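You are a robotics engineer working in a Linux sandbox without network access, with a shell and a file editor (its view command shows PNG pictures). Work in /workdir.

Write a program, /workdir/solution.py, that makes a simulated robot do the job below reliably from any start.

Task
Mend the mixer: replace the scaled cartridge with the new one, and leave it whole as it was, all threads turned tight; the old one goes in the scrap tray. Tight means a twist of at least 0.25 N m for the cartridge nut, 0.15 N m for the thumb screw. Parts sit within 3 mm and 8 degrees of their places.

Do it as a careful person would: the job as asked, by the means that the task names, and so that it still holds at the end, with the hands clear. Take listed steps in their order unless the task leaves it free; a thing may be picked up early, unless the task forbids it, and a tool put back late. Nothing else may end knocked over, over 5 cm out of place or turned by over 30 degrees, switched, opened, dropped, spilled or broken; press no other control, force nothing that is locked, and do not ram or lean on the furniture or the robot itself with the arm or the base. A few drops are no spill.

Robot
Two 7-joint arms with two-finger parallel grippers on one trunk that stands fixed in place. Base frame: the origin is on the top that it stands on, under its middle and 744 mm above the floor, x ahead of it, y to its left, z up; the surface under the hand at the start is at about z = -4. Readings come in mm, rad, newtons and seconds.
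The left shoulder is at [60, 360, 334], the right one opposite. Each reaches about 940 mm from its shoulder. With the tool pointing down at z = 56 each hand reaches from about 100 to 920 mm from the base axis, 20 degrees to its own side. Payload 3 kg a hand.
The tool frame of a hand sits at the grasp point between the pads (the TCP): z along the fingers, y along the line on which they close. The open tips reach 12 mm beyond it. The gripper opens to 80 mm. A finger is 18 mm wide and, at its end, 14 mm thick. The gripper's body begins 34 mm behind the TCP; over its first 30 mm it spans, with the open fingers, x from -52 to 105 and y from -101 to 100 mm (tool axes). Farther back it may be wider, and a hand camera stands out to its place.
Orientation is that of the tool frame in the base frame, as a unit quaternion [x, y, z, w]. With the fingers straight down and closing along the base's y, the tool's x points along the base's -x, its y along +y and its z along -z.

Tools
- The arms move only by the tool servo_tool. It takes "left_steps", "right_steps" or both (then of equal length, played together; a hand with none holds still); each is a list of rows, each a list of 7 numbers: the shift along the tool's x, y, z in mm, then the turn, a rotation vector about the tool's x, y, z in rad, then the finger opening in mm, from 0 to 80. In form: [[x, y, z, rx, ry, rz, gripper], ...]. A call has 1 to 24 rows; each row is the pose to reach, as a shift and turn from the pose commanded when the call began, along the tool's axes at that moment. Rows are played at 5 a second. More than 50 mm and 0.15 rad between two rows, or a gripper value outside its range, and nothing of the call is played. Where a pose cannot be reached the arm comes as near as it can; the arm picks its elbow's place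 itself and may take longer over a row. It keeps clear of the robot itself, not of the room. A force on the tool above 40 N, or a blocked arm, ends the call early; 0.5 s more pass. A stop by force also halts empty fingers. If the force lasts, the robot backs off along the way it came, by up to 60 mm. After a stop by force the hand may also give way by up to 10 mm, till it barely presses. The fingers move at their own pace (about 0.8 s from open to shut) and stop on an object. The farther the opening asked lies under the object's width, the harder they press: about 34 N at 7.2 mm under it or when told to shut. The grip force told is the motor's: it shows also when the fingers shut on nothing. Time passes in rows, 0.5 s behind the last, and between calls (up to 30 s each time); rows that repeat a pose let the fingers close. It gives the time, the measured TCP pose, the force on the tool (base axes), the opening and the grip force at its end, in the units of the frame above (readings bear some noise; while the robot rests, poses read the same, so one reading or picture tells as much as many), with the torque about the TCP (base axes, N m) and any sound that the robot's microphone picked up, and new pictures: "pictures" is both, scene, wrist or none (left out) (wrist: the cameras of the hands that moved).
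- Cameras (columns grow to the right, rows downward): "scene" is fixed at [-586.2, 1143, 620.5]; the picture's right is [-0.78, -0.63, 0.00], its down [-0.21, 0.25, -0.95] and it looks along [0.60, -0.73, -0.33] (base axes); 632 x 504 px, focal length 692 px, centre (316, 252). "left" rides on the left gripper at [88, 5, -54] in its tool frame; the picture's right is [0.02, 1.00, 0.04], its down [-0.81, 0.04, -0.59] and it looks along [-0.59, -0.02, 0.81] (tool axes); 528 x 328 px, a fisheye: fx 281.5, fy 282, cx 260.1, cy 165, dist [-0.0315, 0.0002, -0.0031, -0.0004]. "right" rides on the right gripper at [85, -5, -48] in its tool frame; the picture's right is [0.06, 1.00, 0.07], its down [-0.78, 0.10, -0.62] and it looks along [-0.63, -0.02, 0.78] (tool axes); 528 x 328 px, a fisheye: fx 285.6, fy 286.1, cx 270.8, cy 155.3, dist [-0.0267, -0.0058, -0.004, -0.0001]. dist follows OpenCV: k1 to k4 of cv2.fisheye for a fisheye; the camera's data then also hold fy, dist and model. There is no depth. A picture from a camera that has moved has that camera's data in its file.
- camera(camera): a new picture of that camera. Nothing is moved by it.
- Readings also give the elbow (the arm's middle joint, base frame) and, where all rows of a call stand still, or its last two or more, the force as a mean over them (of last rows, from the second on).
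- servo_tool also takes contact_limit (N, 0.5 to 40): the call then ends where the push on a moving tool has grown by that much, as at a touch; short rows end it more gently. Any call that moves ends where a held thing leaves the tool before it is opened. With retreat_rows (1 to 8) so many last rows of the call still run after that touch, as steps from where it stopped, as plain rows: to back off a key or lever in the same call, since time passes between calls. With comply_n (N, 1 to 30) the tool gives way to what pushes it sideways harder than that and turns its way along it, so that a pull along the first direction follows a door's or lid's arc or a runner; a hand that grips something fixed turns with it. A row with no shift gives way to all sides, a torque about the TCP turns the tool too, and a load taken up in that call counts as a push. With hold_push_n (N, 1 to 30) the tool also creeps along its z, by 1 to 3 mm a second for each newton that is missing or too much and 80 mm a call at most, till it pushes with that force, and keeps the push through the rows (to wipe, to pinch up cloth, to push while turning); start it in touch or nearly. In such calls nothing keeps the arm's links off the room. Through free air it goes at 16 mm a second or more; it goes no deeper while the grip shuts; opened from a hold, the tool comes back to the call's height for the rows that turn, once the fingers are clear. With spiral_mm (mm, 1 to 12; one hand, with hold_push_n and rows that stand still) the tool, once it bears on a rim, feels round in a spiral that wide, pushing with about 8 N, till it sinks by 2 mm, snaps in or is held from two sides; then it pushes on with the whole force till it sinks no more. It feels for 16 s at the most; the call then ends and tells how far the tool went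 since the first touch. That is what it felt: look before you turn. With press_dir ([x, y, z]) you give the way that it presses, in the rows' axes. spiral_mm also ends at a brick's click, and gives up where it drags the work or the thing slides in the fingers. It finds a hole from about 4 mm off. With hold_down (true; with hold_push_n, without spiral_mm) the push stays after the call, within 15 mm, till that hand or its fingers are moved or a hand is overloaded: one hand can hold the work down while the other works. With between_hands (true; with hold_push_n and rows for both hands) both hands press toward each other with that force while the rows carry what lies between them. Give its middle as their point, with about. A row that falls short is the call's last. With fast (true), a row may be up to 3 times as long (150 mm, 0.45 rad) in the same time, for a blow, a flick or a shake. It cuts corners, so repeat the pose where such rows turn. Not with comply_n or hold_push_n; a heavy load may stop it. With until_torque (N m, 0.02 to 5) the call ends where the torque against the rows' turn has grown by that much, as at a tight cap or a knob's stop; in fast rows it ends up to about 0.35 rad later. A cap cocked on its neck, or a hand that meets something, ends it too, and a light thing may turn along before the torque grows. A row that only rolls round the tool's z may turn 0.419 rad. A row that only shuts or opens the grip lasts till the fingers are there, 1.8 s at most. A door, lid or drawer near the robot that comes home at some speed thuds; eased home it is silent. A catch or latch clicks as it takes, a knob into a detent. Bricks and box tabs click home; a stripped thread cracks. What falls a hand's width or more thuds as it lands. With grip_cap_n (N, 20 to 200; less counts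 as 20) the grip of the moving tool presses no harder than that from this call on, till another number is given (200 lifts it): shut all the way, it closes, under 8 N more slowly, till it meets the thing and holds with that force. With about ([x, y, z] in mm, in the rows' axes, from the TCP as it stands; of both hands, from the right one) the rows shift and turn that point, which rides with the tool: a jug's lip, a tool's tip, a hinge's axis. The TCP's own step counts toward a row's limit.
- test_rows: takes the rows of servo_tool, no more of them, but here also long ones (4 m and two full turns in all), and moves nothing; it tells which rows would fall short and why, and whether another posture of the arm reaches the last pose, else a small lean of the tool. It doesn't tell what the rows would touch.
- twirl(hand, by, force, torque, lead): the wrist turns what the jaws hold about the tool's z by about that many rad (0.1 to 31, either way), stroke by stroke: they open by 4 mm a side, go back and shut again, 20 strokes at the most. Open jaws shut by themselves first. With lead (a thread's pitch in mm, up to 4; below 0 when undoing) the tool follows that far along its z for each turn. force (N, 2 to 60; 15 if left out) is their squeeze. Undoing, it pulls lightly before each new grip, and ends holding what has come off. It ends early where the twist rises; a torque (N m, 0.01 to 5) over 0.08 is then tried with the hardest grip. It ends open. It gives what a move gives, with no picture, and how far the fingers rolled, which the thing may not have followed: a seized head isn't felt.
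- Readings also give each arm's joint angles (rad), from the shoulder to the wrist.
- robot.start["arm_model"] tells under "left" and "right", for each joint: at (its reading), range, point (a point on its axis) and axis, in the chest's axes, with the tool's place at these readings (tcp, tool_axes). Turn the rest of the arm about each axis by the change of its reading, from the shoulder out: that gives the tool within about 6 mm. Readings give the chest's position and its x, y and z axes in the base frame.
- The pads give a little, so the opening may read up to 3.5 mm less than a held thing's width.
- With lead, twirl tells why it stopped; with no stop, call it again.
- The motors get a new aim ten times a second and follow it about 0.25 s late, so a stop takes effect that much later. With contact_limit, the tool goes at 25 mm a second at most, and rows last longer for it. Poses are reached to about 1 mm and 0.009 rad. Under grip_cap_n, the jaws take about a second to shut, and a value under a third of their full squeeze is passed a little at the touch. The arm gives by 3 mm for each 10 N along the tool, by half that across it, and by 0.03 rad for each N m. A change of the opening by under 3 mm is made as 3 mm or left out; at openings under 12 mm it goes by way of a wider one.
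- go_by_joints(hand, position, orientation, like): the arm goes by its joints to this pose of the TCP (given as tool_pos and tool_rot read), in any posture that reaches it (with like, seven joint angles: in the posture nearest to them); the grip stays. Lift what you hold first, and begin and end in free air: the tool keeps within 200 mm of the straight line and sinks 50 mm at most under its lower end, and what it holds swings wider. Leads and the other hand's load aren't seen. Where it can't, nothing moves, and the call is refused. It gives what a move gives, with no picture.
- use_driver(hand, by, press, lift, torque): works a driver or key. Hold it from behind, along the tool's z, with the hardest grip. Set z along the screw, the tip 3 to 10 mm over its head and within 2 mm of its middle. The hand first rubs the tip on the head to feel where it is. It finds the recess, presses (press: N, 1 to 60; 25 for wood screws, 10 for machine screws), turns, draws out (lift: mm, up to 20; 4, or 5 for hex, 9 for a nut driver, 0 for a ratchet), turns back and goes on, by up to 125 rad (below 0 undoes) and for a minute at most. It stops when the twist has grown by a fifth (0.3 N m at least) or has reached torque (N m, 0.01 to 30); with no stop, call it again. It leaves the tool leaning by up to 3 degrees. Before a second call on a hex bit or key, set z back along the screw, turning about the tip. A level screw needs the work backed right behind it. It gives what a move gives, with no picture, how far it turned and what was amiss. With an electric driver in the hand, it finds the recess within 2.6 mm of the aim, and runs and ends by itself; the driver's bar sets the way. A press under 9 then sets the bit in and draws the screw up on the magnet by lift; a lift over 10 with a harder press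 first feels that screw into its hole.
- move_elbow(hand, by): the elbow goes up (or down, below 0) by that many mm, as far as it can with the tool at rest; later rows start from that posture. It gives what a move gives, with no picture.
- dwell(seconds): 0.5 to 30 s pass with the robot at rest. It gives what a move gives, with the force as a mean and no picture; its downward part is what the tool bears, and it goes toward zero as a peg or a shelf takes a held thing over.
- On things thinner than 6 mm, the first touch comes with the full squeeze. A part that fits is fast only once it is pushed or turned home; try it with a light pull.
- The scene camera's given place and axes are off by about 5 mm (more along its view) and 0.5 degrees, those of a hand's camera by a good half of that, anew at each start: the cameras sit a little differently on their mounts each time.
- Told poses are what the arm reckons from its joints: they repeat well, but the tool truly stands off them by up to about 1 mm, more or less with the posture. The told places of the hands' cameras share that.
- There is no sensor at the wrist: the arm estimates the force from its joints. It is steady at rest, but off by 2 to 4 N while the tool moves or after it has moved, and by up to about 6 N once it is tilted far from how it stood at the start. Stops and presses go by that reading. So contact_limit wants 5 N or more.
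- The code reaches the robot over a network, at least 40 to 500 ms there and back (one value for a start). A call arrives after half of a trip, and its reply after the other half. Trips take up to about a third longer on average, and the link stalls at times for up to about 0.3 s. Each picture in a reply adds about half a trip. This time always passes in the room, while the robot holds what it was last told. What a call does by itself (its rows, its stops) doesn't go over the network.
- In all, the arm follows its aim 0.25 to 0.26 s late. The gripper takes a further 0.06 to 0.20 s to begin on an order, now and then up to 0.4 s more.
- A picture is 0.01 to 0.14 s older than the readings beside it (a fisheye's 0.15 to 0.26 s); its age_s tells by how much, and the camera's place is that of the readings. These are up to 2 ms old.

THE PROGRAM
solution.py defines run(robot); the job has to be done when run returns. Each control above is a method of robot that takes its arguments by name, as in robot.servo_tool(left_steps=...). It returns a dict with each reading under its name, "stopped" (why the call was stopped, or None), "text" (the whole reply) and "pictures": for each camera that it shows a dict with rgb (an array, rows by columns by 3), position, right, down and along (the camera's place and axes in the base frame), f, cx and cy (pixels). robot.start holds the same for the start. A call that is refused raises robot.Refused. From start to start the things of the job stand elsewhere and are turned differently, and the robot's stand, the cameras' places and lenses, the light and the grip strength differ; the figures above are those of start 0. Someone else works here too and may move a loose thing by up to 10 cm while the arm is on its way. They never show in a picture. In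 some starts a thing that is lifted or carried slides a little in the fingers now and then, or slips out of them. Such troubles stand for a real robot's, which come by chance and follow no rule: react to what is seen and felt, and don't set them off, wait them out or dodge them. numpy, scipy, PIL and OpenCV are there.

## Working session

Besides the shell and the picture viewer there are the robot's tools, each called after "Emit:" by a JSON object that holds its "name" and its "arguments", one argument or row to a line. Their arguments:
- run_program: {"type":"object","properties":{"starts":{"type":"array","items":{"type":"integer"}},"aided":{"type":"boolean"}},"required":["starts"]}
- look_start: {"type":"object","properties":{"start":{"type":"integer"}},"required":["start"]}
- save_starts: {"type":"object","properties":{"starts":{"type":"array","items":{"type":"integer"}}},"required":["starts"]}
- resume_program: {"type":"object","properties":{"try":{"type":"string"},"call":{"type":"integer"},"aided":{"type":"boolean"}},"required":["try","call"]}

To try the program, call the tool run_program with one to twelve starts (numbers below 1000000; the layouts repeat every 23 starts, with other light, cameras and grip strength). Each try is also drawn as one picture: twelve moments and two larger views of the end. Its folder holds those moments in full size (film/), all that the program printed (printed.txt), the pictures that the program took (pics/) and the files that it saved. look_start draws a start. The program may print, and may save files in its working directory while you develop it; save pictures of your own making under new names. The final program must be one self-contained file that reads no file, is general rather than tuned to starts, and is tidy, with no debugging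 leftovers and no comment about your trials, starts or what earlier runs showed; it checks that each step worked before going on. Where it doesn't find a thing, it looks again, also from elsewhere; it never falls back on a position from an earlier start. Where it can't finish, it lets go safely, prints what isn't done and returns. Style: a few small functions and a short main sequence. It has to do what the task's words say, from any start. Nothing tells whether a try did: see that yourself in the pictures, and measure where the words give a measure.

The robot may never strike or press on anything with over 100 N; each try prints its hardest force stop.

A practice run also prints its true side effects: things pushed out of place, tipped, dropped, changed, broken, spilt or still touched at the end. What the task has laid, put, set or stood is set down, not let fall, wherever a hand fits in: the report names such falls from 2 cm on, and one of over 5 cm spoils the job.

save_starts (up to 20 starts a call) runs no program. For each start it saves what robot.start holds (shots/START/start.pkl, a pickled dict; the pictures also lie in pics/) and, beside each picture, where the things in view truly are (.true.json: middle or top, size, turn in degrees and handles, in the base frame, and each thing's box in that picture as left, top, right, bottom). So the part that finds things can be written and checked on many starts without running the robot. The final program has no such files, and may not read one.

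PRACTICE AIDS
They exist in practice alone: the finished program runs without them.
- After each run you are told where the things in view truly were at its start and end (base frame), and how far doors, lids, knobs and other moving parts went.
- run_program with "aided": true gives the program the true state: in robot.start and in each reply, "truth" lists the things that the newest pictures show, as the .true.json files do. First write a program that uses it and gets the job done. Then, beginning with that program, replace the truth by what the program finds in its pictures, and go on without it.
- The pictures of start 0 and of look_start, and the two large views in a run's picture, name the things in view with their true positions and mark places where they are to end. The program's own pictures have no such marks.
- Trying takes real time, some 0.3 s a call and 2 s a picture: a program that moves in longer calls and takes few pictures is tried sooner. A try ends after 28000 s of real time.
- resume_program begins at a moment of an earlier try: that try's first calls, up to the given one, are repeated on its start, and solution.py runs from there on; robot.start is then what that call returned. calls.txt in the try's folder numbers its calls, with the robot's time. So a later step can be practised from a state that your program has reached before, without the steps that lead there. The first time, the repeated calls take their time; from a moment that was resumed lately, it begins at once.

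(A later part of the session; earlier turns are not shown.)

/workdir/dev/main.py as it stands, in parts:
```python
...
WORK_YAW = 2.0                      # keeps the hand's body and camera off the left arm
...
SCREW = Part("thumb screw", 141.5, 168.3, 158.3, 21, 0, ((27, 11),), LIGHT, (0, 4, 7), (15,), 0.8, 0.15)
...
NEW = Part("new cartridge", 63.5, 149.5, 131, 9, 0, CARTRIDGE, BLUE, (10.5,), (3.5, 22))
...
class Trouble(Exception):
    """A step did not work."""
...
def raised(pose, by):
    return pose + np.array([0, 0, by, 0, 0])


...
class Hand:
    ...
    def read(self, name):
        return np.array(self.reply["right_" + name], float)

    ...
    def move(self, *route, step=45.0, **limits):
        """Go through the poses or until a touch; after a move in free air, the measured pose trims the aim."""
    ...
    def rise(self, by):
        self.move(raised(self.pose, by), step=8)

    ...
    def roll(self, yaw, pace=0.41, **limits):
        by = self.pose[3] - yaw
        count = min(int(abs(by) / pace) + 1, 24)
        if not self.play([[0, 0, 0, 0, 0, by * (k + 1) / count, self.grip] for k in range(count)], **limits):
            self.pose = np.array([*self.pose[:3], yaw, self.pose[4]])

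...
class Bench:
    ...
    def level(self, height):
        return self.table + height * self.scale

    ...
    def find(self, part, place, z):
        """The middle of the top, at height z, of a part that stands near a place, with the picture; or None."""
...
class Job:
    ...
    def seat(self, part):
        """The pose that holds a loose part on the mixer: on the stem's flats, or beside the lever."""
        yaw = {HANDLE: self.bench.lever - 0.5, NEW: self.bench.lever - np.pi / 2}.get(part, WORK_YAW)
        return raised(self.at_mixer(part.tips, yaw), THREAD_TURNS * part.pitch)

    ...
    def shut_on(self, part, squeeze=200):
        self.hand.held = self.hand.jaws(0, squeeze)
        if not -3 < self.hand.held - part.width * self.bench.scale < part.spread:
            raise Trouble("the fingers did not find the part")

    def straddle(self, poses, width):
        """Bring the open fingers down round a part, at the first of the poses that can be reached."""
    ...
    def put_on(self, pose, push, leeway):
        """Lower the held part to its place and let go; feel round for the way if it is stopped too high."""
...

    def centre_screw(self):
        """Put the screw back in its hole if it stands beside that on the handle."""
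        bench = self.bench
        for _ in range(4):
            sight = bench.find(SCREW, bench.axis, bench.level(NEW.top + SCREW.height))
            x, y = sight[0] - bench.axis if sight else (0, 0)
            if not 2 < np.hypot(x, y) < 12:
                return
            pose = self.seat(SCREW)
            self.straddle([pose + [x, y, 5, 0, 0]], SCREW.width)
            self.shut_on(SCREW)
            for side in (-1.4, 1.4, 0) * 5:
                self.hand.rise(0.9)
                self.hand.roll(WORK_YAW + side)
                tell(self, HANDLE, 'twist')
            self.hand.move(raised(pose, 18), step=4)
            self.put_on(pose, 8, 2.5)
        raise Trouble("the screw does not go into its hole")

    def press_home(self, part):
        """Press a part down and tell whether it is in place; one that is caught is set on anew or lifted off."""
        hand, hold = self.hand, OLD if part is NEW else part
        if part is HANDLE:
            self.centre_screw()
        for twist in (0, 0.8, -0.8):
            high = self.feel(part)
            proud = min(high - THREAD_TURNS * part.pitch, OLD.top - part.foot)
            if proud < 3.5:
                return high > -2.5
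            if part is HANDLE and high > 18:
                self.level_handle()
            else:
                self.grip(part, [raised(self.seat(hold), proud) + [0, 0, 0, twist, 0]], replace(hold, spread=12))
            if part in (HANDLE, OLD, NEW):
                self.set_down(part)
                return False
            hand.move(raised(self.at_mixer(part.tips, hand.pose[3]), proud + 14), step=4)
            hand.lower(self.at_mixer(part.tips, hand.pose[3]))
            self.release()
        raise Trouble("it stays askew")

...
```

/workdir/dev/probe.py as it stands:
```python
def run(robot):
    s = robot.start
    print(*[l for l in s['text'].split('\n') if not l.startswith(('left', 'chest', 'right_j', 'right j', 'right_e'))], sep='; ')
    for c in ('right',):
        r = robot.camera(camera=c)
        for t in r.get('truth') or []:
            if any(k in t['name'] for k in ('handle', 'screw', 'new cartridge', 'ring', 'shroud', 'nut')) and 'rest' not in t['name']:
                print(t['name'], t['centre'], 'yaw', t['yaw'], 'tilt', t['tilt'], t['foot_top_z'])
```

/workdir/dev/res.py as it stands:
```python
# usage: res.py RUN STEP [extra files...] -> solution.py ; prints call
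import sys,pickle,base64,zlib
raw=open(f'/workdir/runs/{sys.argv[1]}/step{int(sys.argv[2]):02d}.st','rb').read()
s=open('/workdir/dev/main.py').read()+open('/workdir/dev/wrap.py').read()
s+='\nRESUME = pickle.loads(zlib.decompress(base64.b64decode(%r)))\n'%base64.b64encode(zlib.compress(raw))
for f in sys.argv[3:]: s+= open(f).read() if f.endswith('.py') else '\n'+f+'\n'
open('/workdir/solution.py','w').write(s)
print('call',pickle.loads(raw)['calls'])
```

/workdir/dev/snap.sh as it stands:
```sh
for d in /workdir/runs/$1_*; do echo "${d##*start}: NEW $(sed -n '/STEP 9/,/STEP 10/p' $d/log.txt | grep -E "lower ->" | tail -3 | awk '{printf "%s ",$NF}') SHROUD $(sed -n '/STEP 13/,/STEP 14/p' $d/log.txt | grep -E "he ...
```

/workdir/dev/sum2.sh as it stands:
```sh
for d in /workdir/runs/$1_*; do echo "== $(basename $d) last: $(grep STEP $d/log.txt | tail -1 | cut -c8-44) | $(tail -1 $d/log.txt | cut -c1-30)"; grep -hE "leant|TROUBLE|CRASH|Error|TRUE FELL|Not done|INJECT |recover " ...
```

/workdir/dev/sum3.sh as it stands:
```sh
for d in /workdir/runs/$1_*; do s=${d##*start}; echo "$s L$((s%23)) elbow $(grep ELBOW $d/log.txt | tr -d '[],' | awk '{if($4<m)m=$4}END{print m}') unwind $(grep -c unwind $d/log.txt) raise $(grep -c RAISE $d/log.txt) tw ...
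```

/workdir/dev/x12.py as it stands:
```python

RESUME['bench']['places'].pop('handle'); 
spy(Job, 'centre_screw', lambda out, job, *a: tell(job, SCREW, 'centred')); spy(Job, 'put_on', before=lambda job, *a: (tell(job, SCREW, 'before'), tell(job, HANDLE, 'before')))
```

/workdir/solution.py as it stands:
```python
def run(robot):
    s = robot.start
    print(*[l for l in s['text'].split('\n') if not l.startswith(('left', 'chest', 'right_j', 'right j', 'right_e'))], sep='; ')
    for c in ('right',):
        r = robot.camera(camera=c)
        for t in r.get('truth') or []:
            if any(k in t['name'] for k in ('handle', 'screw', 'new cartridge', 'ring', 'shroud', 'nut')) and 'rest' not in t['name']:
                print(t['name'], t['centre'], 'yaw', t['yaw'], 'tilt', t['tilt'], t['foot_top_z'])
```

```bash
cd /workdir; cut -c1-130 runs/103_start506/log.txt | head -45
```

```text
    0  STEP 14 refit handle call 1796
    0   centre_screw 
    0    find thumb screw, [140.4 164.4], 167.16
  862      -> ([134.1 167.8], {}) 
  862      TRUE [135.0, 168.0, 154.0] yaw -141.0 tilt 4 err [-0.94 -0.24]
  880    TRUE twist handle [107.0, 167.0, 138.0] yaw -94.0 tilt 0 [128.0, 148.0] rel [22.9 14.4 32.8] [134.1 167.8 170.5 0.60 0.00
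  884    TRUE twist handle [107.0, 166.0, 136.0] yaw -92.0 tilt 4 [123.0, 149.0] rel [-26.3 -4.56 36.5] [134.1 167.8 171.4 3.40 0.
  886    TRUE twist handle [107.0, 166.0, 136.0] yaw -92.0 tilt 4 [123.0, 149.0] rel [-9.2 25.2 36.5] [134.1 167.8 172.3 2.00 0.00
  889    TRUE twist handle [107.0, 166.0, 136.0] yaw -92.0 tilt 4 [123.0, 149.0] rel [23.6 13.3 37.2] [134.1 167.8 173.2 0.60 0.00
  892    TRUE twist handle [107.0, 166.0, 136.0] yaw -92.0 tilt 4 [123.0, 149.0] rel [-27.1 -5.12 38.3] [134.1 167.8 174.1 3.40 0.
  895    TRUE twist handle [107.0, 166.0, 136.0] yaw -92.0 tilt 4 [123.0, 149.0] rel [-9.6 26.1 39.4] [134.1 167.8 175.0 2.00 0.00
  898    TRUE twist handle [107.0, 166.0, 136.0] yaw -92.0 tilt 4 [123.0, 149.0] rel [23.2 13.2 39.8] [134.1 167.8 175.9 0.60 0.00
  902    TRUE twist handle [107.0, 166.0, 136.0] yaw -92.0 tilt 4 [123.0, 149.0] rel [-26.4 -4.67 40.8] [134.1 167.8 176.8 3.40 0.
  904    TRUE twist handle [107.0, 166.0, 136.0] yaw -92.0 tilt 4 [123.0, 149.0] rel [-9.4 25.6 41.3] [134.1 167.8 177.7 2.00 0.00
  907    TRUE twist handle [107.0, 166.0, 136.0] yaw -92.0 tilt 4 [123.0, 149.0] rel [24.1 13.0 42.7] [134.1 167.8 178.6 0.60 0.00
  911    TRUE twist handle [107.0, 166.0, 136.0] yaw -92.0 tilt 4 [123.0, 149.0] rel [-26.3 -4.70 43.2] [134.1 167.8 179.5 3.40 0.
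  914    TRUE twist handle [107.0, 166.0, 136.0] yaw -92.0 tilt 4 [123.0, 149.0] rel [-9.0 25.9 44.4] [134.1 167.8 180.4 2.00 0.00
  916    TRUE twist handle [107.0, 166.0, 136.0] yaw -92.0 tilt 4 [123.0, 149.0] rel [24.0 13.2 44.9] [134.1 167.8 181.3 0.60 0.00
  920    TRUE twist handle [107.0, 166.0, 136.0] yaw -92.0 tilt 4 [123.0, 149.0] rel [-26.5 -5.13 45.6] [134.1 167.8 182.2 3.40 0.
  922    TRUE twist handle [107.0, 166.0, 136.0] yaw -92.0 tilt 4 [123.0, 149.0] rel [-9.4 25.9 46.6] [134.1 167.8 183.1 2.00 0.00
  924    TRUE before thumb screw [140.0, 166.0, 171.0] yaw 130.0 tilt 9 [156.0, 186.0] rel [-1.19 -0.44 11.3] [140.4 164.4 182.6 2
  924    TRUE before handle [107.0, 166.0, 136.0] yaw -92.0 tilt 4 [123.0, 149.0] rel [-14.9 29.6 46.3] [140.4 164.4 182.6 2.00 0.
  924    put_on [140.4 164.4 164.6 2.00 0.00], 8, 2.50
  928     lower -> 8.02 
  933     STOP stopped in row 2 (right hand): it sank and bears again, or is held from two sides; the commanded pose is now the me
  933     NOTE ['the right tool went since the first touch: [-0.2, -2.2, -10.8]']
  934     lower -> -3.08 
  935    find thumb screw, [140.4 164.4], 167.16
  947      -> ([140.4 164.5], {}) 
  947      TRUE [140.0, 164.0, 149.0] yaw 130.0 tilt 0 err [0.44 0.51]
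  947   TRUE centred thumb screw [140.0, 164.0, 149.0] yaw 130.0 tilt 0 [137.0, 162.0] rel [11.3 -3.21 87.8] [178.2 129.6 220.6 -0
  965    lower -> 1.88 
  966   feel -> 1.88 
  966  TRUE done handle [108.0, 166.0, 137.0] yaw -92.0 tilt 2 [125.0, 149.0] rel [-15.9 28.6 51.2] [140.4 164.4 188.0 2.00 0.00] 
  966  STEP 15 tighten thumb screw call 1890
  986   twist -0.01 yaw 0.05 z 162.5 grip 45
 1000   twist 0.01 yaw 0.05 z 163.7 grip 45
 1015   twist -0.06 yaw 0.05 z 161.7 grip 45
 1029   twist 0.03 yaw 0.05 z 162.6 grip 45
 1043   twist -0.04 yaw 0.05 z 160.9 grip 45
 1056   twist 0.43 yaw 1.64 z 161.7 grip 45
 1066   twist 0.30 yaw 3.67 z 161.8 grip 45
 1075    lower -> 0.10 
 1076   feel -> 0.10 
 1076  TRUE done thumb screw [140.0, 164.0, 147.0] yaw -73.0 tilt 0 [134.0, 159.0] rel [0.72 1.34 54.6] [140.4 164.4 201.4 2.00 0.
```

```bash
cd /workdir; python - <<'E'
s=open('dev/main.py').read()
a=s[s.index("    def centre_screw(self):"):s.index("    def press_home(self, part):")]
s=s.replace(a,'''    def centre_screw(self):
        """If the screw is caught in the handle beside its hole, twist it free and put it in."""
        hand, bench, pose = self.hand, self.bench, self.seat(SCREW)
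        for _ in range(3):
            sight = bench.find(SCREW, bench.axis, bench.level(NEW.top + SCREW.height))
            if not sight or not 2 < np.linalg.norm(sight[0] - bench.axis) < 14:
                return
            self.straddle([pose + [*sight[0] - bench.axis, 5, 0, 0]], SCREW.width)
            self.shut_on(SCREW)
            for side in (-1.4, 1.4, 0) * 5:
                hand.rise(0.9)
                hand.roll(WORK_YAW + side)
            hand.move(raised(pose, 18), step=4)
            self.put_on(pose, 8, 2.5)
        raise Trouble("the screw does not go into its hole")

''')
open('dev/main.py','w').write(s)
E
python dev/res.py 090_start506 14 dev/x12.py LAST=15
```

```text
call 1795
```

Emit:
{"name": "resume_program", "arguments": {
  "try": "089_start506",
  "call": 568,
  "aided": true
}}

```text
start 506: the program ran to its end; ended at 1098 s after 160 calls; force stops 0; side effects: none; picture: runs/104_start506/film.png
truly, at the start (base frame, mm): new cartridge middle [28.0, 95.0, 38.0], turned 131.0 degrees; mixer handle middle [108.0, 166.0, 138.0], turned -93.0 degrees; tap shroud middle [140.0, 164.0, 115.0], turned -93.0 degrees; thumb screw middle [140.0, 164.0, 147.0], turned -93.0 degrees; scrap top [162.0, -64.0, 0.0], turned -108.0 degrees; leaflet middle [363.0, 435.0, 120.0], turned -81.0 degrees
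truly, at the end (base frame, mm): mixer handle middle [107.0, 166.0, 138.0], turned -92.0 degrees; tap shroud middle [140.0, 164.0, 115.0], turned -93.0 degrees; thumb screw middle [140.0, 164.0, 147.0], turned 111.0 degrees; scaled cartridge middle [161.0, -65.0, 42.0], turned -2.0 degrees; scrap top [162.0, -64.0, 0.0], turned -108.0 degrees; scrap tray middle [162.0, -64.0, 12.0], turned -108.0 degrees; screw rest middle [201.0, 397.0, 6.0], turned -104.0 degrees; leaflet middle [363.0, 435.0, 120.0], turned -81.0 degrees
```

Emit:
{"name": "resume_program", "arguments": {
  "try": "089_start506",
  "call": 561,
  "aided": true
}}

```text
start 506: the program ran to its end; ended at 1068 s after 141 calls; force stops 0; side effects: none; picture: runs/105_start506/film.png
truly, at the start (base frame, mm): new cartridge middle [28.0, 95.0, 38.0], turned 131.0 degrees; mixer handle middle [108.0, 166.0, 138.0], turned -93.0 degrees; tap shroud middle [140.0, 164.0, 115.0], turned -93.0 degrees; thumb screw middle [140.0, 164.0, 147.0], turned -93.0 degrees; scrap top [162.0, -64.0, 0.0], turned -108.0 degrees; leaflet middle [363.0, 435.0, 120.0], turned -81.0 degrees
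truly, at the end (base frame, mm): mixer handle middle [107.0, 165.0, 138.0], turned -91.0 degrees; tap shroud middle [140.0, 164.0, 115.0], turned -93.0 degrees; thumb screw middle [140.0, 164.0, 147.0], turned -36.0 degrees; scaled cartridge middle [161.0, -65.0, 42.0], turned -2.0 degrees; scrap top [162.0, -64.0, 0.0], turned -108.0 degrees; scrap tray middle [162.0, -64.0, 12.0], turned -108.0 degrees; screw rest middle [201.0, 397.0, 6.0], turned -104.0 degrees; leaflet middle [363.0, 435.0, 120.0], turned -81.0 degrees
```

```bash
cd /workdir; cut -c1-130 runs/104_start506/log.txt | head -40; cut -c1-130 runs/105_start506/log.txt | head -40
```

```text
    0  STEP 14 refit handle call 1796
    0   centre_screw 
    0    find thumb screw, [140.4 164.4], 167.16
  874      -> ([131.6 169.5], {}) 
  874      TRUE [133.0, 169.0, 155.0] yaw -141.0 tilt 9 err [-1.44 0.51]
  931    TRUE before thumb screw [140.0, 165.0, 171.0] yaw -52.0 tilt 5 [157.0, 184.0] rel [-0.33 -0.16 11.3] [140.4 164.4 182.6 2
  931    TRUE before handle [107.0, 166.0, 136.0] yaw -92.0 tilt 4 [123.0, 149.0] rel [-15.0 29.4 46.3] [140.4 164.4 182.6 2.00 0.
  931    put_on [140.4 164.4 164.6 2.00 0.00], 8, 2.50
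  937     lower -> -2.88 
  938    find thumb screw, [140.4 164.4], 167.16
  950      -> ([140.1 164.4], {}) 
  950      TRUE [140.0, 164.0, 149.0] yaw -52.0 tilt 0 err [0.06 0.38]
  950   TRUE centred thumb screw [140.0, 164.0, 149.0] yaw -52.0 tilt 0 [137.0, 162.0] rel [11.0 -3.20 87.3] [178.2 129.6 220.6 -0
  968    lower -> 1.78 
  969   feel -> 1.78 
  969  TRUE done handle [108.0, 166.0, 136.0] yaw -91.0 tilt 3 [124.0, 149.0] rel [-16.2 28.7 51.8] [140.4 164.4 188.0 2.00 0.00] 
  969  STEP 15 tighten thumb screw call 1877
  989   twist -0.05 yaw 0.05 z 162.9 grip 44
 1000   twist 0.01 yaw 3.49 z 164.0 grip 45
 1013   twist 0.01 yaw 0.05 z 163.5 grip 45
 1028   twist 0.00 yaw 0.05 z 161.2 grip 45
 1042   twist -0.03 yaw 0.05 z 161.0 grip 45
 1054   twist 0.03 yaw 2.95 z 162.5 grip 45
 1067   twist 0.07 yaw 0.05 z 161.7 grip 45
 1078   twist 0.37 yaw 3.23 z 161.1 grip 45
 1088   twist 0.26 yaw 3.57 z 161.1 grip 45
 1097    lower -> -0.10 
 1098   feel -> -0.10 
 1098  TRUE done thumb screw [140.0, 164.0, 147.0] yaw 111.0 tilt 0 [134.0, 159.0] rel [0.14 1.06 55.3] [140.4 164.4 201.4 2.00 0.
 1098  END
    0  STEP 14 refit handle call 1796
    0   centre_screw 
    0    find thumb screw, [140.4 164.4], 167.16
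  862      -> ([133.9 168.0], {}) 
  862      TRUE [135.0, 168.0, 154.0] yaw -141.0 tilt 4 err [-1.06 0.01]
  918    TRUE before thumb screw [140.0, 165.0, 170.0] yaw 160.0 tilt 2 [157.0, 183.0] rel [-0.26 -0.36 11.8] [140.4 164.4 182.6 2
  918    TRUE before handle [107.0, 166.0, 136.0] yaw -91.0 tilt 4 [123.0, 149.0] rel [-14.9 29.2 45.9] [140.4 164.4 182.6 2.00 0.
  918    put_on [140.4 164.4 164.6 2.00 0.00], 8, 2.50
  923     lower -> -3.18 
  924    find thumb screw, [140.4 164.4], 167.16
  936      -> ([139.9 164.5], {}) 
  936      TRUE [140.0, 164.0, 149.0] yaw 160.0 tilt 0 err [-0.06 0.51]
  936   TRUE centred thumb screw [140.0, 164.0, 149.0] yaw 160.0 tilt 0 [137.0, 162.0] rel [10.9 -3.35 87.6] [178.2 129.6 220.6 -0
  954    lower -> 1.68 
  955   feel -> 1.68 
  955  TRUE done handle [108.0, 165.0, 137.0] yaw -91.0 tilt 3 [124.0, 149.0] rel [-14.6 29.1 51.0] [140.4 164.4 188.0 2.00 0.00] 
  955  STEP 15 tighten thumb screw call 1872
  976   twist 0.03 yaw 0.05 z 163.7 grip 45
  990   twist -0.03 yaw 0.05 z 161.8 grip 45
 1004   twist 0.01 yaw 0.05 z 163.1 grip 44
 1019   twist -0.01 yaw 0.05 z 162.7 grip 45
 1034   twist 0.01 yaw 0.05 z 162.0 grip 45
 1046   twist 0.40 yaw 1.64 z 161.5 grip 45
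 1058   twist 0.29 yaw 3.62 z 161.2 grip 45
 1067    lower -> 0.20 
 1068   feel -> 0.20 
 1068  TRUE done thumb screw [140.0, 164.0, 147.0] yaw -36.0 tilt 0 [134.0, 159.0] rel [-0.02 0.86 54.2] [140.4 164.4 201.4 2.00 0
 1068  END
```

```bash
cd /workdir; cp dev/main.py dev/main_v16.py; cat dev/main.py dev/wrap.py > solution.py
```

```text
(no output)
```

Emit:
{"name": "run_program", "arguments": {
  "starts": [512,513,514,515,516,517,518,519,520,521,522,523]
}}

```text
start 512: the program ran to its end; ended at 927 s after 999 calls; force stops 0; side effects: none; picture: runs/106_start512/film.png
truly, at the start (base frame, mm): new cartridge middle [238.0, 345.0, 40.0], turned -42.0 degrees; mixer handle middle [167.0, 172.0, 149.0], turned -99.0 degrees; tap shroud middle [202.0, 166.0, 124.0], turned -99.0 degrees; thumb screw middle [202.0, 166.0, 159.0], turned 2.0 degrees; scrap top [195.0, -67.0, -2.0], turned -90.0 degrees; leaflet middle [442.0, 346.0, 118.0], turned -99.0 degrees; screw rest middle [227.0, 427.0, 5.0], turned -72.0 degrees
truly, at the end (base frame, mm): new cartridge middle [202.0, 167.0, 108.0], turned -99.0 degrees; mixer handle middle [166.0, 172.0, 149.0], turned -99.0 degrees; tap shroud middle [202.0, 166.0, 124.0], turned -99.0 degrees; thumb screw middle [202.0, 166.0, 159.0], turned 78.0 degrees; scaled cartridge middle [198.0, -67.0, 44.0], turned -7.0 degrees; scrap top [195.0, -67.0, -2.0], turned -90.0 degrees; scrap tray middle [195.0, -67.0, 8.0], turned -90.0 degrees

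start 513: the program ran to its end; ended at 1334 s after 2206 calls; force stops 0; side effects: none; picture: runs/106_start513/film.png
truly, at the start (base frame, mm): new cartridge middle [26.0, 201.0, 40.0], turned 26.0 degrees; mixer handle middle [132.0, 98.0, 150.0], turned -104.0 degrees; tap shroud middle [167.0, 90.0, 125.0], turned -104.0 degrees; thumb screw middle [167.0, 90.0, 160.0], turned 38.0 degrees; scrap top [145.0, -144.0, -2.0], turned -104.0 degrees; leaflet middle [483.0, 373.0, 135.0], turned -91.0 degrees; screw rest middle [293.0, 388.0, 5.0], turned 69.0 degrees
truly, at the end (base frame, mm): new cartridge middle [167.0, 90.0, 109.0], turned 76.0 degrees; mixer handle middle [132.0, 98.0, 150.0], turned -104.0 degrees; tap shroud middle [167.0, 90.0, 125.0], turned -103.0 degrees; thumb screw middle [167.0, 90.0, 160.0], turned 118.0 degrees; scaled cartridge middle [146.0, -145.0, 44.0], turned -12.0 degrees; scrap top [145.0, -144.0, -2.0], turned -104.0 degrees; scrap tray middle [145.0, -144.0, 10.0], turned -104.0 degrees

start 514: the program ran to its end; ended at 945 s after 659 calls; force stops 1, the hardest at 40 N; side effects: none; picture: runs/106_start514/film.png
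truly, at the start (base frame, mm): new cartridge middle [219.0, 264.0, 40.0], turned -146.0 degrees; mixer handle middle [137.0, 132.0, 137.0], turned -102.0 degrees; tap shroud middle [168.0, 125.0, 115.0], turned -102.0 degrees; thumb screw middle [168.0, 125.0, 147.0], turned -147.0 degrees; leaflet middle [489.0, 303.0, 125.0], turned -106.0 degrees; screw rest middle [205.0, 411.0, 23.0], turned -103.0 degrees
truly, at the end (base frame, mm): new cartridge middle [168.0, 125.0, 101.0], turned -102.0 degrees; mixer handle middle [137.0, 132.0, 138.0], turned -102.0 degrees; tap shroud middle [168.0, 125.0, 115.0], turned -9.0 degrees; thumb screw middle [168.0, 125.0, 146.0], turned -66.0 degrees; scaled cartridge middle [156.0, -105.0, 44.0], turned -33.0 degrees; scrap tray middle [157.0, -104.0, 13.0], turned -89.0 degrees

start 515: the program ran to its end; ended at 1076 s after 668 calls; force stops 0; side effects: none; picture: runs/106_start515/film.png
truly, at the start (base frame, mm): new cartridge middle [149.0, 230.0, 36.0], turned -137.0 degrees; mixer handle middle [141.0, 92.0, 131.0], turned -90.0 degrees; tap shroud middle [173.0, 92.0, 110.0], turned -90.0 degrees; thumb screw middle [173.0, 92.0, 142.0], turned 39.0 degrees; scrap top [203.0, -118.0, -1.0], turned -103.0 degrees; leaflet middle [420.0, 367.0, 117.0], turned -109.0 degrees; scrap tray middle [203.0, -118.0, 10.0], turned -103.0 degrees
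truly, at the end (base frame, mm): new cartridge middle [173.0, 92.0, 96.0], turned 89.0 degrees; mixer handle middle [141.0, 92.0, 133.0], turned -91.0 degrees; tap shroud middle [173.0, 92.0, 110.0], turned -91.0 degrees; thumb screw middle [173.0, 92.0, 141.0], turned -58.0 degrees; scaled cartridge middle [204.0, -118.0, 39.0], turned -10.0 degrees; scrap top [203.0, -118.0, -1.0], turned -103.0 degrees; scrap tray middle [203.0, -118.0, 10.0], turned -103.0 degrees

start 516: the program ran to its end; ended at 1194 s after 1663 calls; force stops 0; side effects: none; picture: runs/106_start516/film.png
truly, at the start (base frame, mm): new cartridge middle [172.0, 165.0, 41.0], turned 127.0 degrees; mixer handle middle [156.0, -1.0, 146.0], turned -91.0 degrees; tap shroud middle [191.0, -2.0, 123.0], turned -91.0 degrees; thumb screw middle [191.0, -2.0, 158.0], turned -139.0 degrees; scrap top [227.0, -224.0, 0.0], turned -105.0 degrees; leaflet middle [532.0, 179.0, 121.0], turned -87.0 degrees; scrap tray middle [227.0, -224.0, 10.0], turned -105.0 degrees
truly, at the end (base frame, mm): new cartridge middle [191.0, -2.0, 107.0], turned 89.0 degrees; mixer handle middle [155.0, -2.0, 148.0], turned -91.0 degrees; tap shroud middle [191.0, -2.0, 123.0], turned -91.0 degrees; thumb screw middle [191.0, -2.0, 157.0], turned 15.0 degrees; scaled cartridge middle [228.0, -223.0, 44.0], turned -45.0 degrees; scrap top [227.0, -224.0, 0.0], turned -105.0 degrees; scrap tray middle [227.0, -224.0, 10.0], turned -105.0 degrees

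start 517: the program ran to its end; ended at 1021 s after 699 calls; force stops 0; side effects: none; picture: runs/106_start517/film.png
truly, at the start (base frame, mm): new cartridge middle [338.0, 270.0, 33.0], turned -133.0 degrees; mixer handle middle [116.0, 191.0, 132.0], turned -84.0 degrees; tap shroud middle [149.0, 194.0, 110.0], turned -84.0 degrees; thumb screw middle [149.0, 194.0, 143.0], turned -149.0 degrees; scrap top [207.0, -19.0, -5.0], turned -103.0 degrees; leaflet middle [387.0, 569.0, 135.0], turned -79.0 degrees; screw rest middle [116.0, 528.0, 1.0], turned -141.0 degrees
truly, at the end (base frame, mm): new cartridge middle [149.0, 194.0, 95.0], turned 96.0 degrees; mixer handle middle [116.0, 191.0, 133.0], turned -84.0 degrees; tap shroud middle [149.0, 194.0, 110.0], turned -84.0 degrees; thumb screw middle [149.0, 194.0, 142.0], turned -14.0 degrees; scaled cartridge middle [204.0, -23.0, 37.0], turned 10.0 degrees; scrap top [207.0, -19.0, -5.0], turned -103.0 degrees; scrap tray middle [207.0, -19.0, 5.0], turned -103.0 degrees

start 518: the program ran to its end; ended at 1173 s after 762 calls; force stops 0; side effects: none; picture: runs/106_start518/film.png
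truly, at the start (base frame, mm): new cartridge middle [315.0, 112.0, 41.0], turned -82.0 degrees; mixer handle middle [168.0, 124.0, 152.0], turned -104.0 degrees; tap shroud middle [203.0, 116.0, 126.0], turned -104.0 degrees; thumb screw middle [203.0, 116.0, 161.0], turned -104.0 degrees; scrap top [168.0, -102.0, -1.0], turned -105.0 degrees; screw rest middle [326.0, 451.0, 22.0], turned -122.0 degrees; leaflet middle [531.0, 282.0, 132.0], turned -100.0 degrees
truly, at the end (base frame, mm): new cartridge middle [203.0, 116.0, 110.0], turned -104.0 degrees; mixer handle middle [167.0, 125.0, 152.0], turned -104.0 degrees; tap shroud middle [203.0, 116.0, 126.0], turned -103.0 degrees; thumb screw middle [203.0, 116.0, 161.0], turned 97.0 degrees; scaled cartridge middle [165.0, -106.0, 45.0], turned -24.0 degrees; scrap tray middle [168.0, -102.0, 10.0], turned -105.0 degrees

start 519: the program ran to its end; ended at 950 s after 601 calls; force stops 0; side effects: none; picture: runs/106_start519/film.png
truly, at the start (base frame, mm): new cartridge middle [132.0, 188.0, 37.0], turned 134.0 degrees; mixer handle middle [144.0, -2.0, 134.0], turned -96.0 degrees; tap shroud middle [176.0, -5.0, 112.0], turned -96.0 degrees; thumb screw middle [176.0, -5.0, 144.0], turned 103.0 degrees; leaflet middle [461.0, 360.0, 130.0], turned -90.0 degrees
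truly, at the end (base frame, mm): mixer handle middle [144.0, -2.0, 135.0], turned -95.0 degrees; tap shroud middle [176.0, -5.0, 112.0], turned -96.0 degrees; thumb screw middle [176.0, -5.0, 143.0], turned 9.0 degrees; scaled cartridge middle [184.0, -234.0, 41.0], turned -61.0 degrees; scrap tray middle [183.0, -233.0, 11.0], turned -105.0 degrees

start 520: the program ran to its end; ended at 1243 s after 1181 calls; force stops 0; side effects: none; picture: runs/106_start520/film.png
truly, at the start (base frame, mm): new cartridge middle [84.0, 172.0, 35.0], turned -12.0 degrees; mixer handle middle [105.0, 117.0, 130.0], turned -104.0 degrees; tap shroud middle [135.0, 109.0, 109.0], turned -104.0 degrees; thumb screw middle [135.0, 109.0, 140.0], turned -162.0 degrees; scrap top [89.0, -146.0, -1.0], turned -104.0 degrees; leaflet middle [421.0, 410.0, 129.0], turned -111.0 degrees; screw rest middle [207.0, 385.0, 4.0], turned -94.0 degrees
truly, at the end (base frame, mm): new cartridge middle [234.0, 328.0, 11.0], turned 61.0 degrees; limiter ring middle [179.0, 67.0, 5.0], turned -99.0 degrees; mixer handle middle [86.0, 215.0, 4.0], turned 165.0 degrees; cartridge nut middle [269.0, -11.0, 4.0], turned -6.0 degrees; tap shroud middle [328.0, 64.0, 6.0], turned -104.0 degrees; thumb screw middle [79.0, 185.0, 13.0], turned 6.0 degrees; scaled cartridge middle [91.0, -148.0, 39.0], turned -1.0 degrees; scrap top [89.0, -146.0, -1.0], turned -104.0 degrees; scrap tray middle [89.0, -146.0, 11.0], turned -104.0 degrees

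start 521: the program ran to its end; ended at 1025 s after 603 calls; force stops 0; side effects: none; picture: runs/106_start521/film.png
truly, at the start (base frame, mm): new cartridge middle [236.0, 287.0, 37.0], turned -3.0 degrees; mixer handle middle [152.0, 108.0, 144.0], turned -92.0 degrees; tap shroud middle [187.0, 107.0, 120.0], turned -92.0 degrees; thumb screw middle [187.0, 107.0, 156.0], turned -86.0 degrees; scrap top [209.0, -114.0, -5.0], turned -79.0 degrees; leaflet middle [472.0, 389.0, 127.0], turned -104.0 degrees
truly, at the end (base frame, mm): new cartridge middle [188.0, 107.0, 104.0], turned -92.0 degrees; mixer handle middle [152.0, 109.0, 145.0], turned -92.0 degrees; tap shroud middle [187.0, 107.0, 120.0], turned -92.0 degrees; thumb screw middle [187.0, 107.0, 155.0], turned 65.0 degrees; scaled cartridge middle [207.0, -114.0, 41.0], turned 0.0 degrees; scrap top [209.0, -114.0, -5.0], turned -79.0 degrees; scrap tray middle [209.0, -114.0, 6.0], turned -79.0 degrees

start 522: the program ran to its end; ended at 1033 s after 633 calls; force stops 0; side effects: none; picture: runs/106_start522/film.png
truly, at the start (base frame, mm): new cartridge middle [96.0, 155.0, 37.0], turned 40.0 degrees; mixer handle middle [142.0, 102.0, 146.0], turned -104.0 degrees; tap shroud middle [177.0, 93.0, 122.0], turned -104.0 degrees; thumb screw middle [177.0, 93.0, 159.0], turned -84.0 degrees; scrap top [126.0, -152.0, -5.0], turned -124.0 degrees; leaflet middle [524.0, 403.0, 121.0], turned -108.0 degrees
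truly, at the end (base frame, mm): mixer handle middle [142.0, 103.0, 148.0], turned -105.0 degrees; tap shroud middle [177.0, 93.0, 122.0], turned -74.0 degrees; thumb screw middle [177.0, 93.0, 158.0], turned -107.0 degrees; scaled cartridge middle [129.0, -154.0, 41.0], turned -13.0 degrees; scrap top [126.0, -152.0, -5.0], turned -124.0 degrees; scrap tray middle [126.0, -152.0, 5.0], turned -124.0 degrees

start 523: the program ran to its end; ended at 826 s after 563 calls; force stops 0; side effects: none; picture: runs/106_start523/film.png
truly, at the start (base frame, mm): new cartridge middle [96.0, 170.0, 32.0], turned -23.0 degrees; mixer handle middle [155.0, 62.0, 128.0], turned -101.0 degrees; tap shroud middle [186.0, 57.0, 106.0], turned -101.0 degrees; thumb screw middle [186.0, 57.0, 138.0], turned 66.0 degrees; scrap top [173.0, -145.0, -5.0], turned -103.0 degrees; leaflet middle [507.0, 351.0, 129.0], turned -102.0 degrees; screw rest middle [282.0, 376.0, 15.0], turned -174.0 degrees
truly, at the end (base frame, mm): new cartridge middle [186.0, 57.0, 92.0], turned 80.0 degrees; mixer handle middle [155.0, 63.0, 129.0], turned -101.0 degrees; tap shroud middle [186.0, 57.0, 106.0], turned -101.0 degrees; thumb screw middle [186.0, 57.0, 137.0], turned 46.0 degrees; scaled cartridge middle [174.0, -148.0, 36.0], turned -20.0 degrees; scrap top [173.0, -145.0, -5.0], turned -103.0 degrees; scrap tray middle [173.0, -145.0, 6.0], turned -103.0 degrees
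```

```bash
cd /workdir; sh dev/sum2.sh 106; sh dev/sum3.sh 106; sh dev/snap.sh 106
```

```text
== 106_start512 last: STEP 16 scrap scaled cartridge call 9 |   927  END
== 106_start513 last: STEP 16 scrap scaled cartridge call 2 |  1333  END
== 106_start514 last: STEP 16 scrap scaled cartridge call 6 |   945  END
 707  = shroud unseen
== 106_start515 last: STEP 16 scrap scaled cartridge call 6 |  1075  END
== 106_start516 last: STEP 16 scrap scaled cartridge call 1 |  1194  END
 321 approach SLIP [282.7 78.1 80.4 1.68 0.00] open 0.0  <cartridge nut>
 357  = cartridge nut unseen
 638 NOTE ['the right wrist leant on something, up to 15 N']
 638 approach stopped in row 11 (right hand): the arm was blocked (hand on something outside); [336.5 126.6 40 <cartridge nut>
 651 NOTE ['the right wrist leant on something, up to 28 N']
 651 approach stopped in row 3 (right hand): the arm was blocked (hand on something outside); [338.6 125.8 42.
 652 NOTE ['the right wrist leant on something, up to 4 N']
 654 NOTE ['the right wrist leant on something, up to 46 N']
 656 NOTE ['the right wrist leant on something, up to 8 N']
 658 NOTE ['the right wrist leant on something, up to 7 N']
== 106_start517 last: STEP 16 scrap scaled cartridge call 6 |  1021  END
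== 106_start518 last: STEP 16 scrap scaled cartridge call 7 |  1173  END
 378 approach SLIP [219.2 87.5 193.1 2.00 -0.01] open 4.4  <cartridge nut>
 717 shut_on the fingers did not find the part [408.6 -200.6 9.2 2.00 0.00] open 0.0  <limiter ring>
 761  = limiter ring unseen
 882 approach SLIP [313.2 -26.5 55.8 2.40 0.00] open 0.0  <handle>
 948  = handle unseen
 948  = thumb screw unseen
== 106_start519 last: STEP 16 scrap scaled cartridge call 5 |   949  END
 466  = new cartridge unseen
== 106_start520 last: STEP 10 withdraw new cartridge call 1 |  1243  END
 245 approach SLIP [220.4 89.0 163.3 2.41 -0.01] open 0.0  <handle>
 318 search it is not in sight [255.7 168.4 382.2 0.00 0.50] open 80.0 
 360 approach SLIP [202.3 48.0 86.8 2.00 0.00] open 9.6  <limiter ring>
 409  = limiter ring unseen
 503 approach SLIP [291.8 -32.7 33.9 2.00 -0.00] open 0.0  <cartridge nut>
 550  = cartridge nut unseen
 676  = new cartridge unseen
 725 approach no way to reach it [299.7 19.9 330.2 2.00 0.00] open 36.8 row 8, 9, 10, 11, 12, 13, 14, 15, 16,  <new cartridge>
 854 approach no way to reach it [300.2 20.6 330.0 2.00 0.00] open 36.8 row 8, 9, 10, 11, 12, 13, 14, 15, 16,  <new cartridge>
 981 approach no way to reach it [299.5 19.5 330.2 2.00 -0.00] open 37.4 row 8, 9, 10, 11, 12, 13, 14, 15, 16, <new cartridge>
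 1108 approach no way to reach it [299.9 20.2 329.9 2.00 0.01] open 37.4 row 8, 9, 10, 11, 12, 13, 14, 15, 16, <new cartridge>
 1237 approach no way to reach it [299.9 20.4 330.4 2.00 -0.00] open 37.4 row 8, 9, 10, 11, 12, 13, 14, 15, 16 <new cartridge>
== 106_start521 last: STEP 16 scrap scaled cartridge call 5 |  1024  END
== 106_start522 last: STEP 16 scrap scaled cartridge call 6 |  1032  END
 492 refit it does not go on [176.1 94.4 159.1 1.32 0.00] open 9.1  <new cartridge>
== 106_start523 last: STEP 16 scrap scaled cartridge call 5 |   826  END
512 L6 elbow  unwind 1 raise 4 twist 0.33 0.35 0.22 0.27  feel 0.9 5.7 0.1 0.0 -0.1 1.7 -0.1 
513 L7 elbow -437.1 unwind 2 raise 0 twist 0.43 0.21 0.35 0.16 0.26 0.25  feel 1.0 4.8 -0.0 0.0 -0.1 1.6 -0.3 
514 L8 elbow -422.9 unwind 2 raise 2 twist 0.34 0.26 0.49 0.26 0.22  feel 0.3 4.8 -0.4 -0.5 -0.6 0.8 -0.9 
515 L9 elbow  unwind 2 raise 4 twist 0.16 0.43 0.46 0.38 0.34  feel -0.2 4.1 -0.7 -0.6 -0.6 0.5 -1.1 
516 L10 elbow -424.9 unwind 4 raise 0 twist 0.64 0.18 0.29 0.40 0.21  feel -8.3 0.3 5.5 -0.2 -0.1 -0.3 1.2 -0.7 
517 L11 elbow  unwind 1 raise 6 twist 0.42 0.31 0.34 0.20  feel 0.5 4.3 -0.1 -0.3 -0.4 1.2 -0.4 
518 L12 elbow -442.0 unwind 1 raise 1 twist 0.62 0.58 0.38 0.30  feel 4.8 0.9 4.7 0.1 0.2 0.1 -8.4 1.9 0.0 
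519 L13 elbow -472.0 unwind 0 raise 1 twist 0.60 0.42 0.20 0.36  feel 0.6 3.6 -0.2 -0.1 -0.3 1.1 -0.6 
520 L14 elbow -440.0 unwind 6 raise 0 twist  feel -8.9 -8.8 -8.0 
521 L15 elbow  unwind 1 raise 1 twist 0.45 0.25 0.41 0.33 0.19  feel 0.2 4.0 -0.2 -0.4 -0.5 1.1 -0.7 
522 L16 elbow -429.0 unwind 1 raise 0 twist 0.46 0.44 0.26 0.17 0.15 0.25  feel 0.2 5.0 -0.4 -0.5 -0.7 1.0 -0.9 
523 L17 elbow -409.9 unwind 1 raise 0 twist 0.50 0.27 0.44 0.26 0.35  feel 0.5 3.6 -0.1 -0.1 -0.3 1.5 -0.4 
512: NEW 0.37 0.89 0.89  SHROUD snap'] 0.40 0.08 -0.12 
513: NEW 0.37 1.00 1.00  SHROUD 1.26 1.24 snap'] -0.06 
514: NEW 0.42 0.35 0.35  SHROUD snap'] 0.19 -0.42 -0.62 
515: NEW -0.08 -0.15 -0.25  SHROUD 1.09 0.38 snap'] -0.62 
516: NEW 0.12 0.32 0.32  SHROUD 1.64 0.77 snap'] -0.33 
517: NEW 0.09 0.64 0.54  SHROUD 0.94 0.87 snap'] -0.43 
518: NEW 0.75 0.88 0.88  SHROUD 1.73 1.02 snap'] 0.12 
519: NEW 0.94 0.66 0.56  SHROUD 1.22 1.00 snap'] -0.30 
520: NEW  SHROUD 
521: NEW 0.18 0.25 0.25  SHROUD 1.18 0.90 snap'] -0.50 
522: NEW 1.15 0.19 0.19  SHROUD 0.88 0.49 snap'] -0.71 
523: NEW 0.51 0.59 0.49  SHROUD 1.66 1.00 snap'] -0.30 
```

```bash
cd /workdir; sed -n '/STEP 3 /,$p' runs/106_start520/log.txt | cut -c1-175 | head -75; echo; sed -n '/STEP 10 /,/STEP 11/p' runs/106_start516/log.txt | cut -c1-200
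```

```text
  233  STEP 3 take_off handle call 145
  245     STOP stopped in row 8 (right hand): the held thing left the tool; the commanded pose is now the measured one
  245     TROUBLE in approach the held thing left the tool [220.4 89.0 163.3 2.41 -0.01] open 0.0 call 152 
  245  PRINT take_off handle: the held thing left the tool
  245  recover handle
  246   find thumb screw, [135.4 109.5], 159.86
  284    lower -> -8.93 
  285   feel -> -8.93 
  285   search handle
  318    TROUBLE in search it is not in sight [255.7 168.4 382.2 0.00 0.50] open 80.0 call 205 
  318  PRINT recover handle: it is not in sight
  318  STEP 4 take_off shroud call 205
  340     NOTE ['heard: pop']
  343    lower -> -0.15 
  347  STEP 5 take_off limiter ring call 219
  360     STOP stopped in row 12 (right hand): the held thing left the tool; the commanded pose is now the measured one
  360     NOTE ['heard: thud']
  360     TROUBLE in approach the held thing left the tool [202.3 48.0 86.8 2.00 0.00] open 9.6 call 226 
  360  PRINT take_off limiter ring: the held thing left the tool
  360  recover limiter ring
  372    lower -> -8.77 
  373   feel -> -8.77 
  373   search limiter ring
  373     unwind 
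  409     FELL found [174.0 57.5]
  409     TRUE FELL limiter ring unseen
  409  STEP 6 unscrew cartridge nut call 260
  490  STEP 7 take_off cartridge nut call 308
  503     STOP stopped in row 19 (right hand): the held thing left the tool; the commanded pose is now the measured one
  503     TROUBLE in approach the held thing left the tool [291.8 -32.7 33.9 2.00 -0.00] open 0.0 call 315 
  503  PRINT take_off cartridge nut: the held thing left the tool
  503  recover cartridge nut
  515    lower -> -7.98 
  516   feel -> -7.98 
  516   search cartridge nut
  550     FELL found [265.5 -1.00]
  550     TRUE FELL cartridge nut unseen
  550  STEP 8 scrap scaled cartridge call 347
  556     ELBOW [2.0, -406.9, 652.0] [0.979, -0.466, 0.276, 2.519, 0.175, 1.576, 0.068]
  558     ELBOW [-12.1, -433.1, 643.9] [1.019, -0.557, 0.283, 2.606, 0.157, 1.581, -0.016]
  559   find_tray -> [90.0 -148.0] 
  564      ELBOW [-7.1, -440.0, 643.0] [1.094, -0.564, 0.284, 2.705, 0.108, 1.175, -0.307]
  593    lower -> 4.49 
  616   find_tray -> [90.0 -148.0] 
  616  STEP 9 refit new cartridge call 389
  616    find new cartridge, [88.5 171.5], 75.63
  635    search new cartridge
  676      FELL found [250.5 303.5]
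  676      TRUE FELL new cartridge unseen
  676    find new cartridge, [250.5 303.5], 75.63
  687     approach -> [288.2 262.4 307.9 -0.80 0.50] tests 16
  698     approach -> [289.2 273.4 317.9 -0.80 0.50] tests 20
  704     approach -> [289.2 275.4 307.9 -0.80 0.50] tests 4
  705    stand_up new cartridge
  712      approach -> [288.2 262.4 307.8 -0.80 0.50] tests 13
  714     find_lying -> 2.62 
  718        unwind 
  725        TROUBLE in approach no way to reach it [299.7 19.9 330.2 2.00 0.00] open 36.8 call 518  row 8, 9, 10, 11, 12, 13, 14, 15, 16, 17, 18, 19 (row 8: the arm would mee
  725  PRINT refit new cartridge: no way to reach it
  725  recover new cartridge
  728    find new cartridge, [220.7 336.0], 75.63
  743     approach -> [258.4 294.9 307.9 -0.80 0.50] tests 11
  753     approach -> [285.4 279.9 317.9 -0.80 0.50] tests 16
  759     approach -> [289.4 276.9 307.9 -0.80 0.50] tests 6
  760    search new cartridge
  802      FELL found [252.0 303.5]
  802      TRUE FELL new cartridge unseen
  802    find new cartridge, [252.0 303.5], 75.63
  816     approach -> [289.7 262.4 307.9 -0.80 0.50] tests 21
  827     approach -> [288.7 273.4 317.9 -0.80 0.50] tests 18
  832     approach -> [290.7 274.4 307.9 -0.80 0.50] tests 4
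  833    stand_up new cartridge
  842      approach -> [289.7 262.4 307.8 -0.80 0.50] tests 16
  843     find_lying -> 2.62 
  847        unwind 

  459  STEP 10 refit cartridge nut call 331
  459    find cartridge nut, [276.0 69.5], 15.92
  476    search cartridge nut
  509      FELL found [276.0 69.5]
  509      TRUE FELL cartridge nut unseen
  509    find cartridge nut, [276.0 69.5], 15.92
  522    stand_up cartridge nut
  525     find_lying -> 3.77 
  555      lower -> 0.45 
  559    find cartridge nut, [500.0 -308.0], 15.92
  571    search cartridge nut
  577      unwind 
  598      FELL found [501.0 -307.0]
  598      TRUE FELL cartridge nut unseen
  598    find cartridge nut, [501.0 -307.0], 15.92
  614    stand_up cartridge nut
  616     find_lying -> 2.20 
  638       STOP stopped in row 11 (right hand): the arm was blocked (hand on something outside); the commanded pose is now the measured 
  638       NOTE ['the right wrist leant on something, up to 15 N']
  638       TROUBLE in approach stopped in row 11 (right hand): the arm was blocked (hand on something outside); [336.5 126.6 40.3 0.80 -0.42] open 39.0 call 505 
  638  PRINT refit cartridge nut: stopped in row 11 (right hand): the arm was blocked (hand on something outside); the commanded pose is now the measured one
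  638  recover cartridge nut
  638     unwind 
  640      ELBOW [12.9, -247.9, 637.0] [2.704, 0.26, -1.463, 2.637, 0.583, 0.108, -0.07]
  651     STOP stopped in row 3 (right hand): the arm was blocked (hand on something outside); the commanded pose is now the measured o
  651     NOTE ['the right wrist leant on something, up to 28 N']
  651     TROUBLE in approach stopped in row 3 (right hand): the arm was blocked (hand on something outside);  [338.6 125.8 42.2 0.80 -0.43] open 39.0 call 512 
  651  PRINT recover cartridge nut: stopped in row 3 (right hand): the arm was blocked (hand on something outside); the commanded pose is now the measured one
  652  NOTE ['the right wrist leant on something, up to 4 N']
  654   STOP stopped in row 5 (right hand): the arm was blocked (hand on something outside); the commanded pose is now the measured o
  654   NOTE ['the right wrist leant on something, up to 46 N']
  655   STOP stopped in row 5 (right hand): the arm was blocked (hand on something outside); the commanded pose is now the measured o
  655   NOTE ['the right wrist leant on something, up to 46 N']
  655  lower -> 27.36 
  656   NOTE ['the right wrist leant on something, up to 8 N']
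  658  NOTE ['the right wrist leant on something, up to 7 N']
  658    find cartridge nut, [342.8 132.2], 15.92
  658      unwind 
  673      -> ([327.3 117.7], {}) 
  686       unwind 
  736      approach -> [327.3 117.7 19.6 1.00 0.00] tests 648
  745     lower -> 0.02 
  748    find cartridge nut, [336.0 124.0], 15.92
  759      -> ([337.2 124.2], {}) 
  785   lower -> 0.40 
  794    lower -> 5.45 
  795   feel -> 5.45 
  795  STEP 11 tighten cartridge nut call 1409
```

View /workdir/runs/106_start520/film.png

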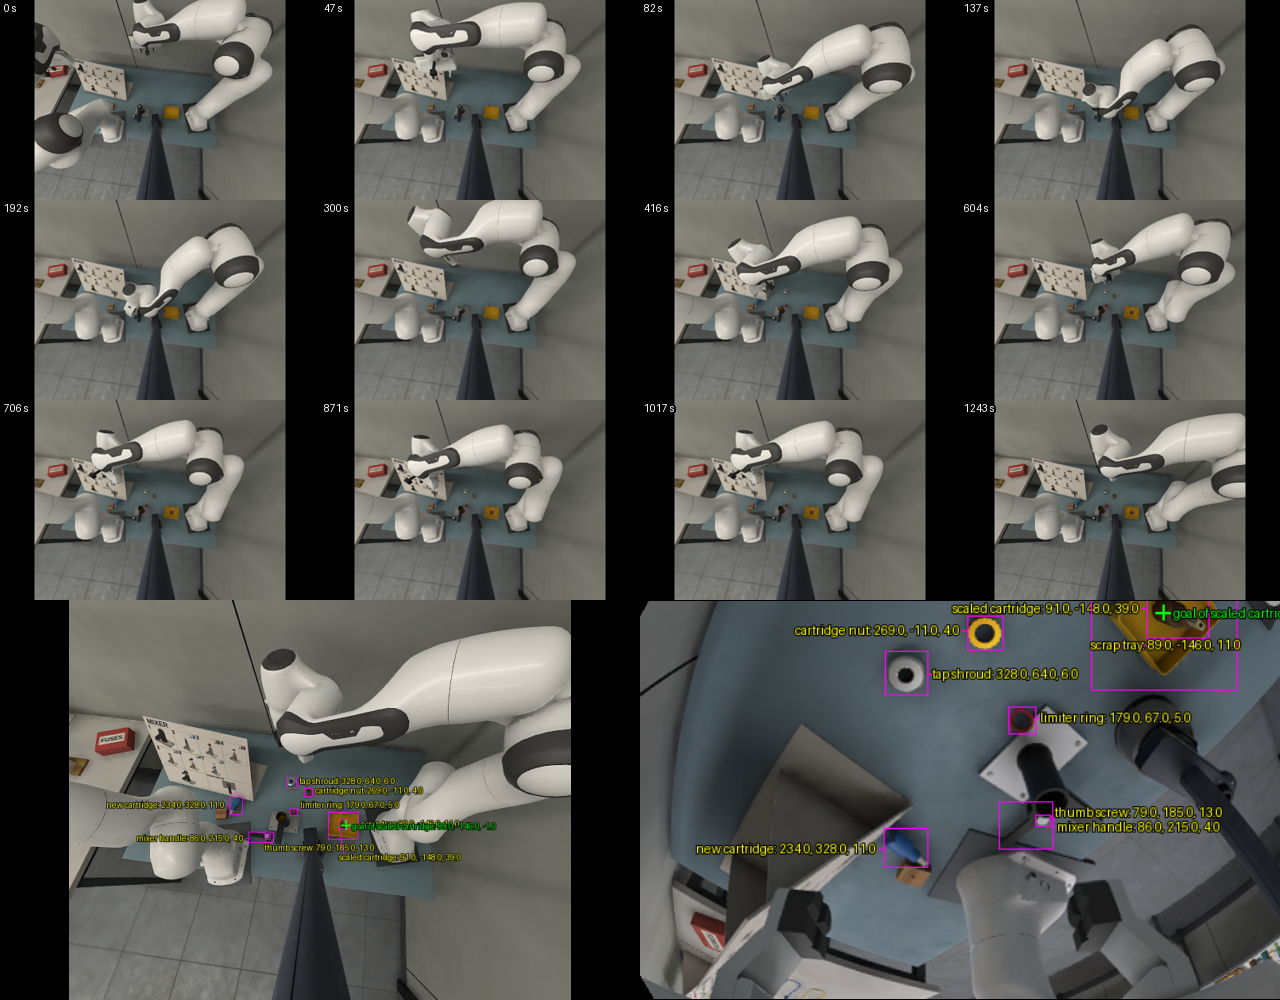

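```bash
cd /workdir; cp dev/probe.py solution.py
```

```text
(no output)
```

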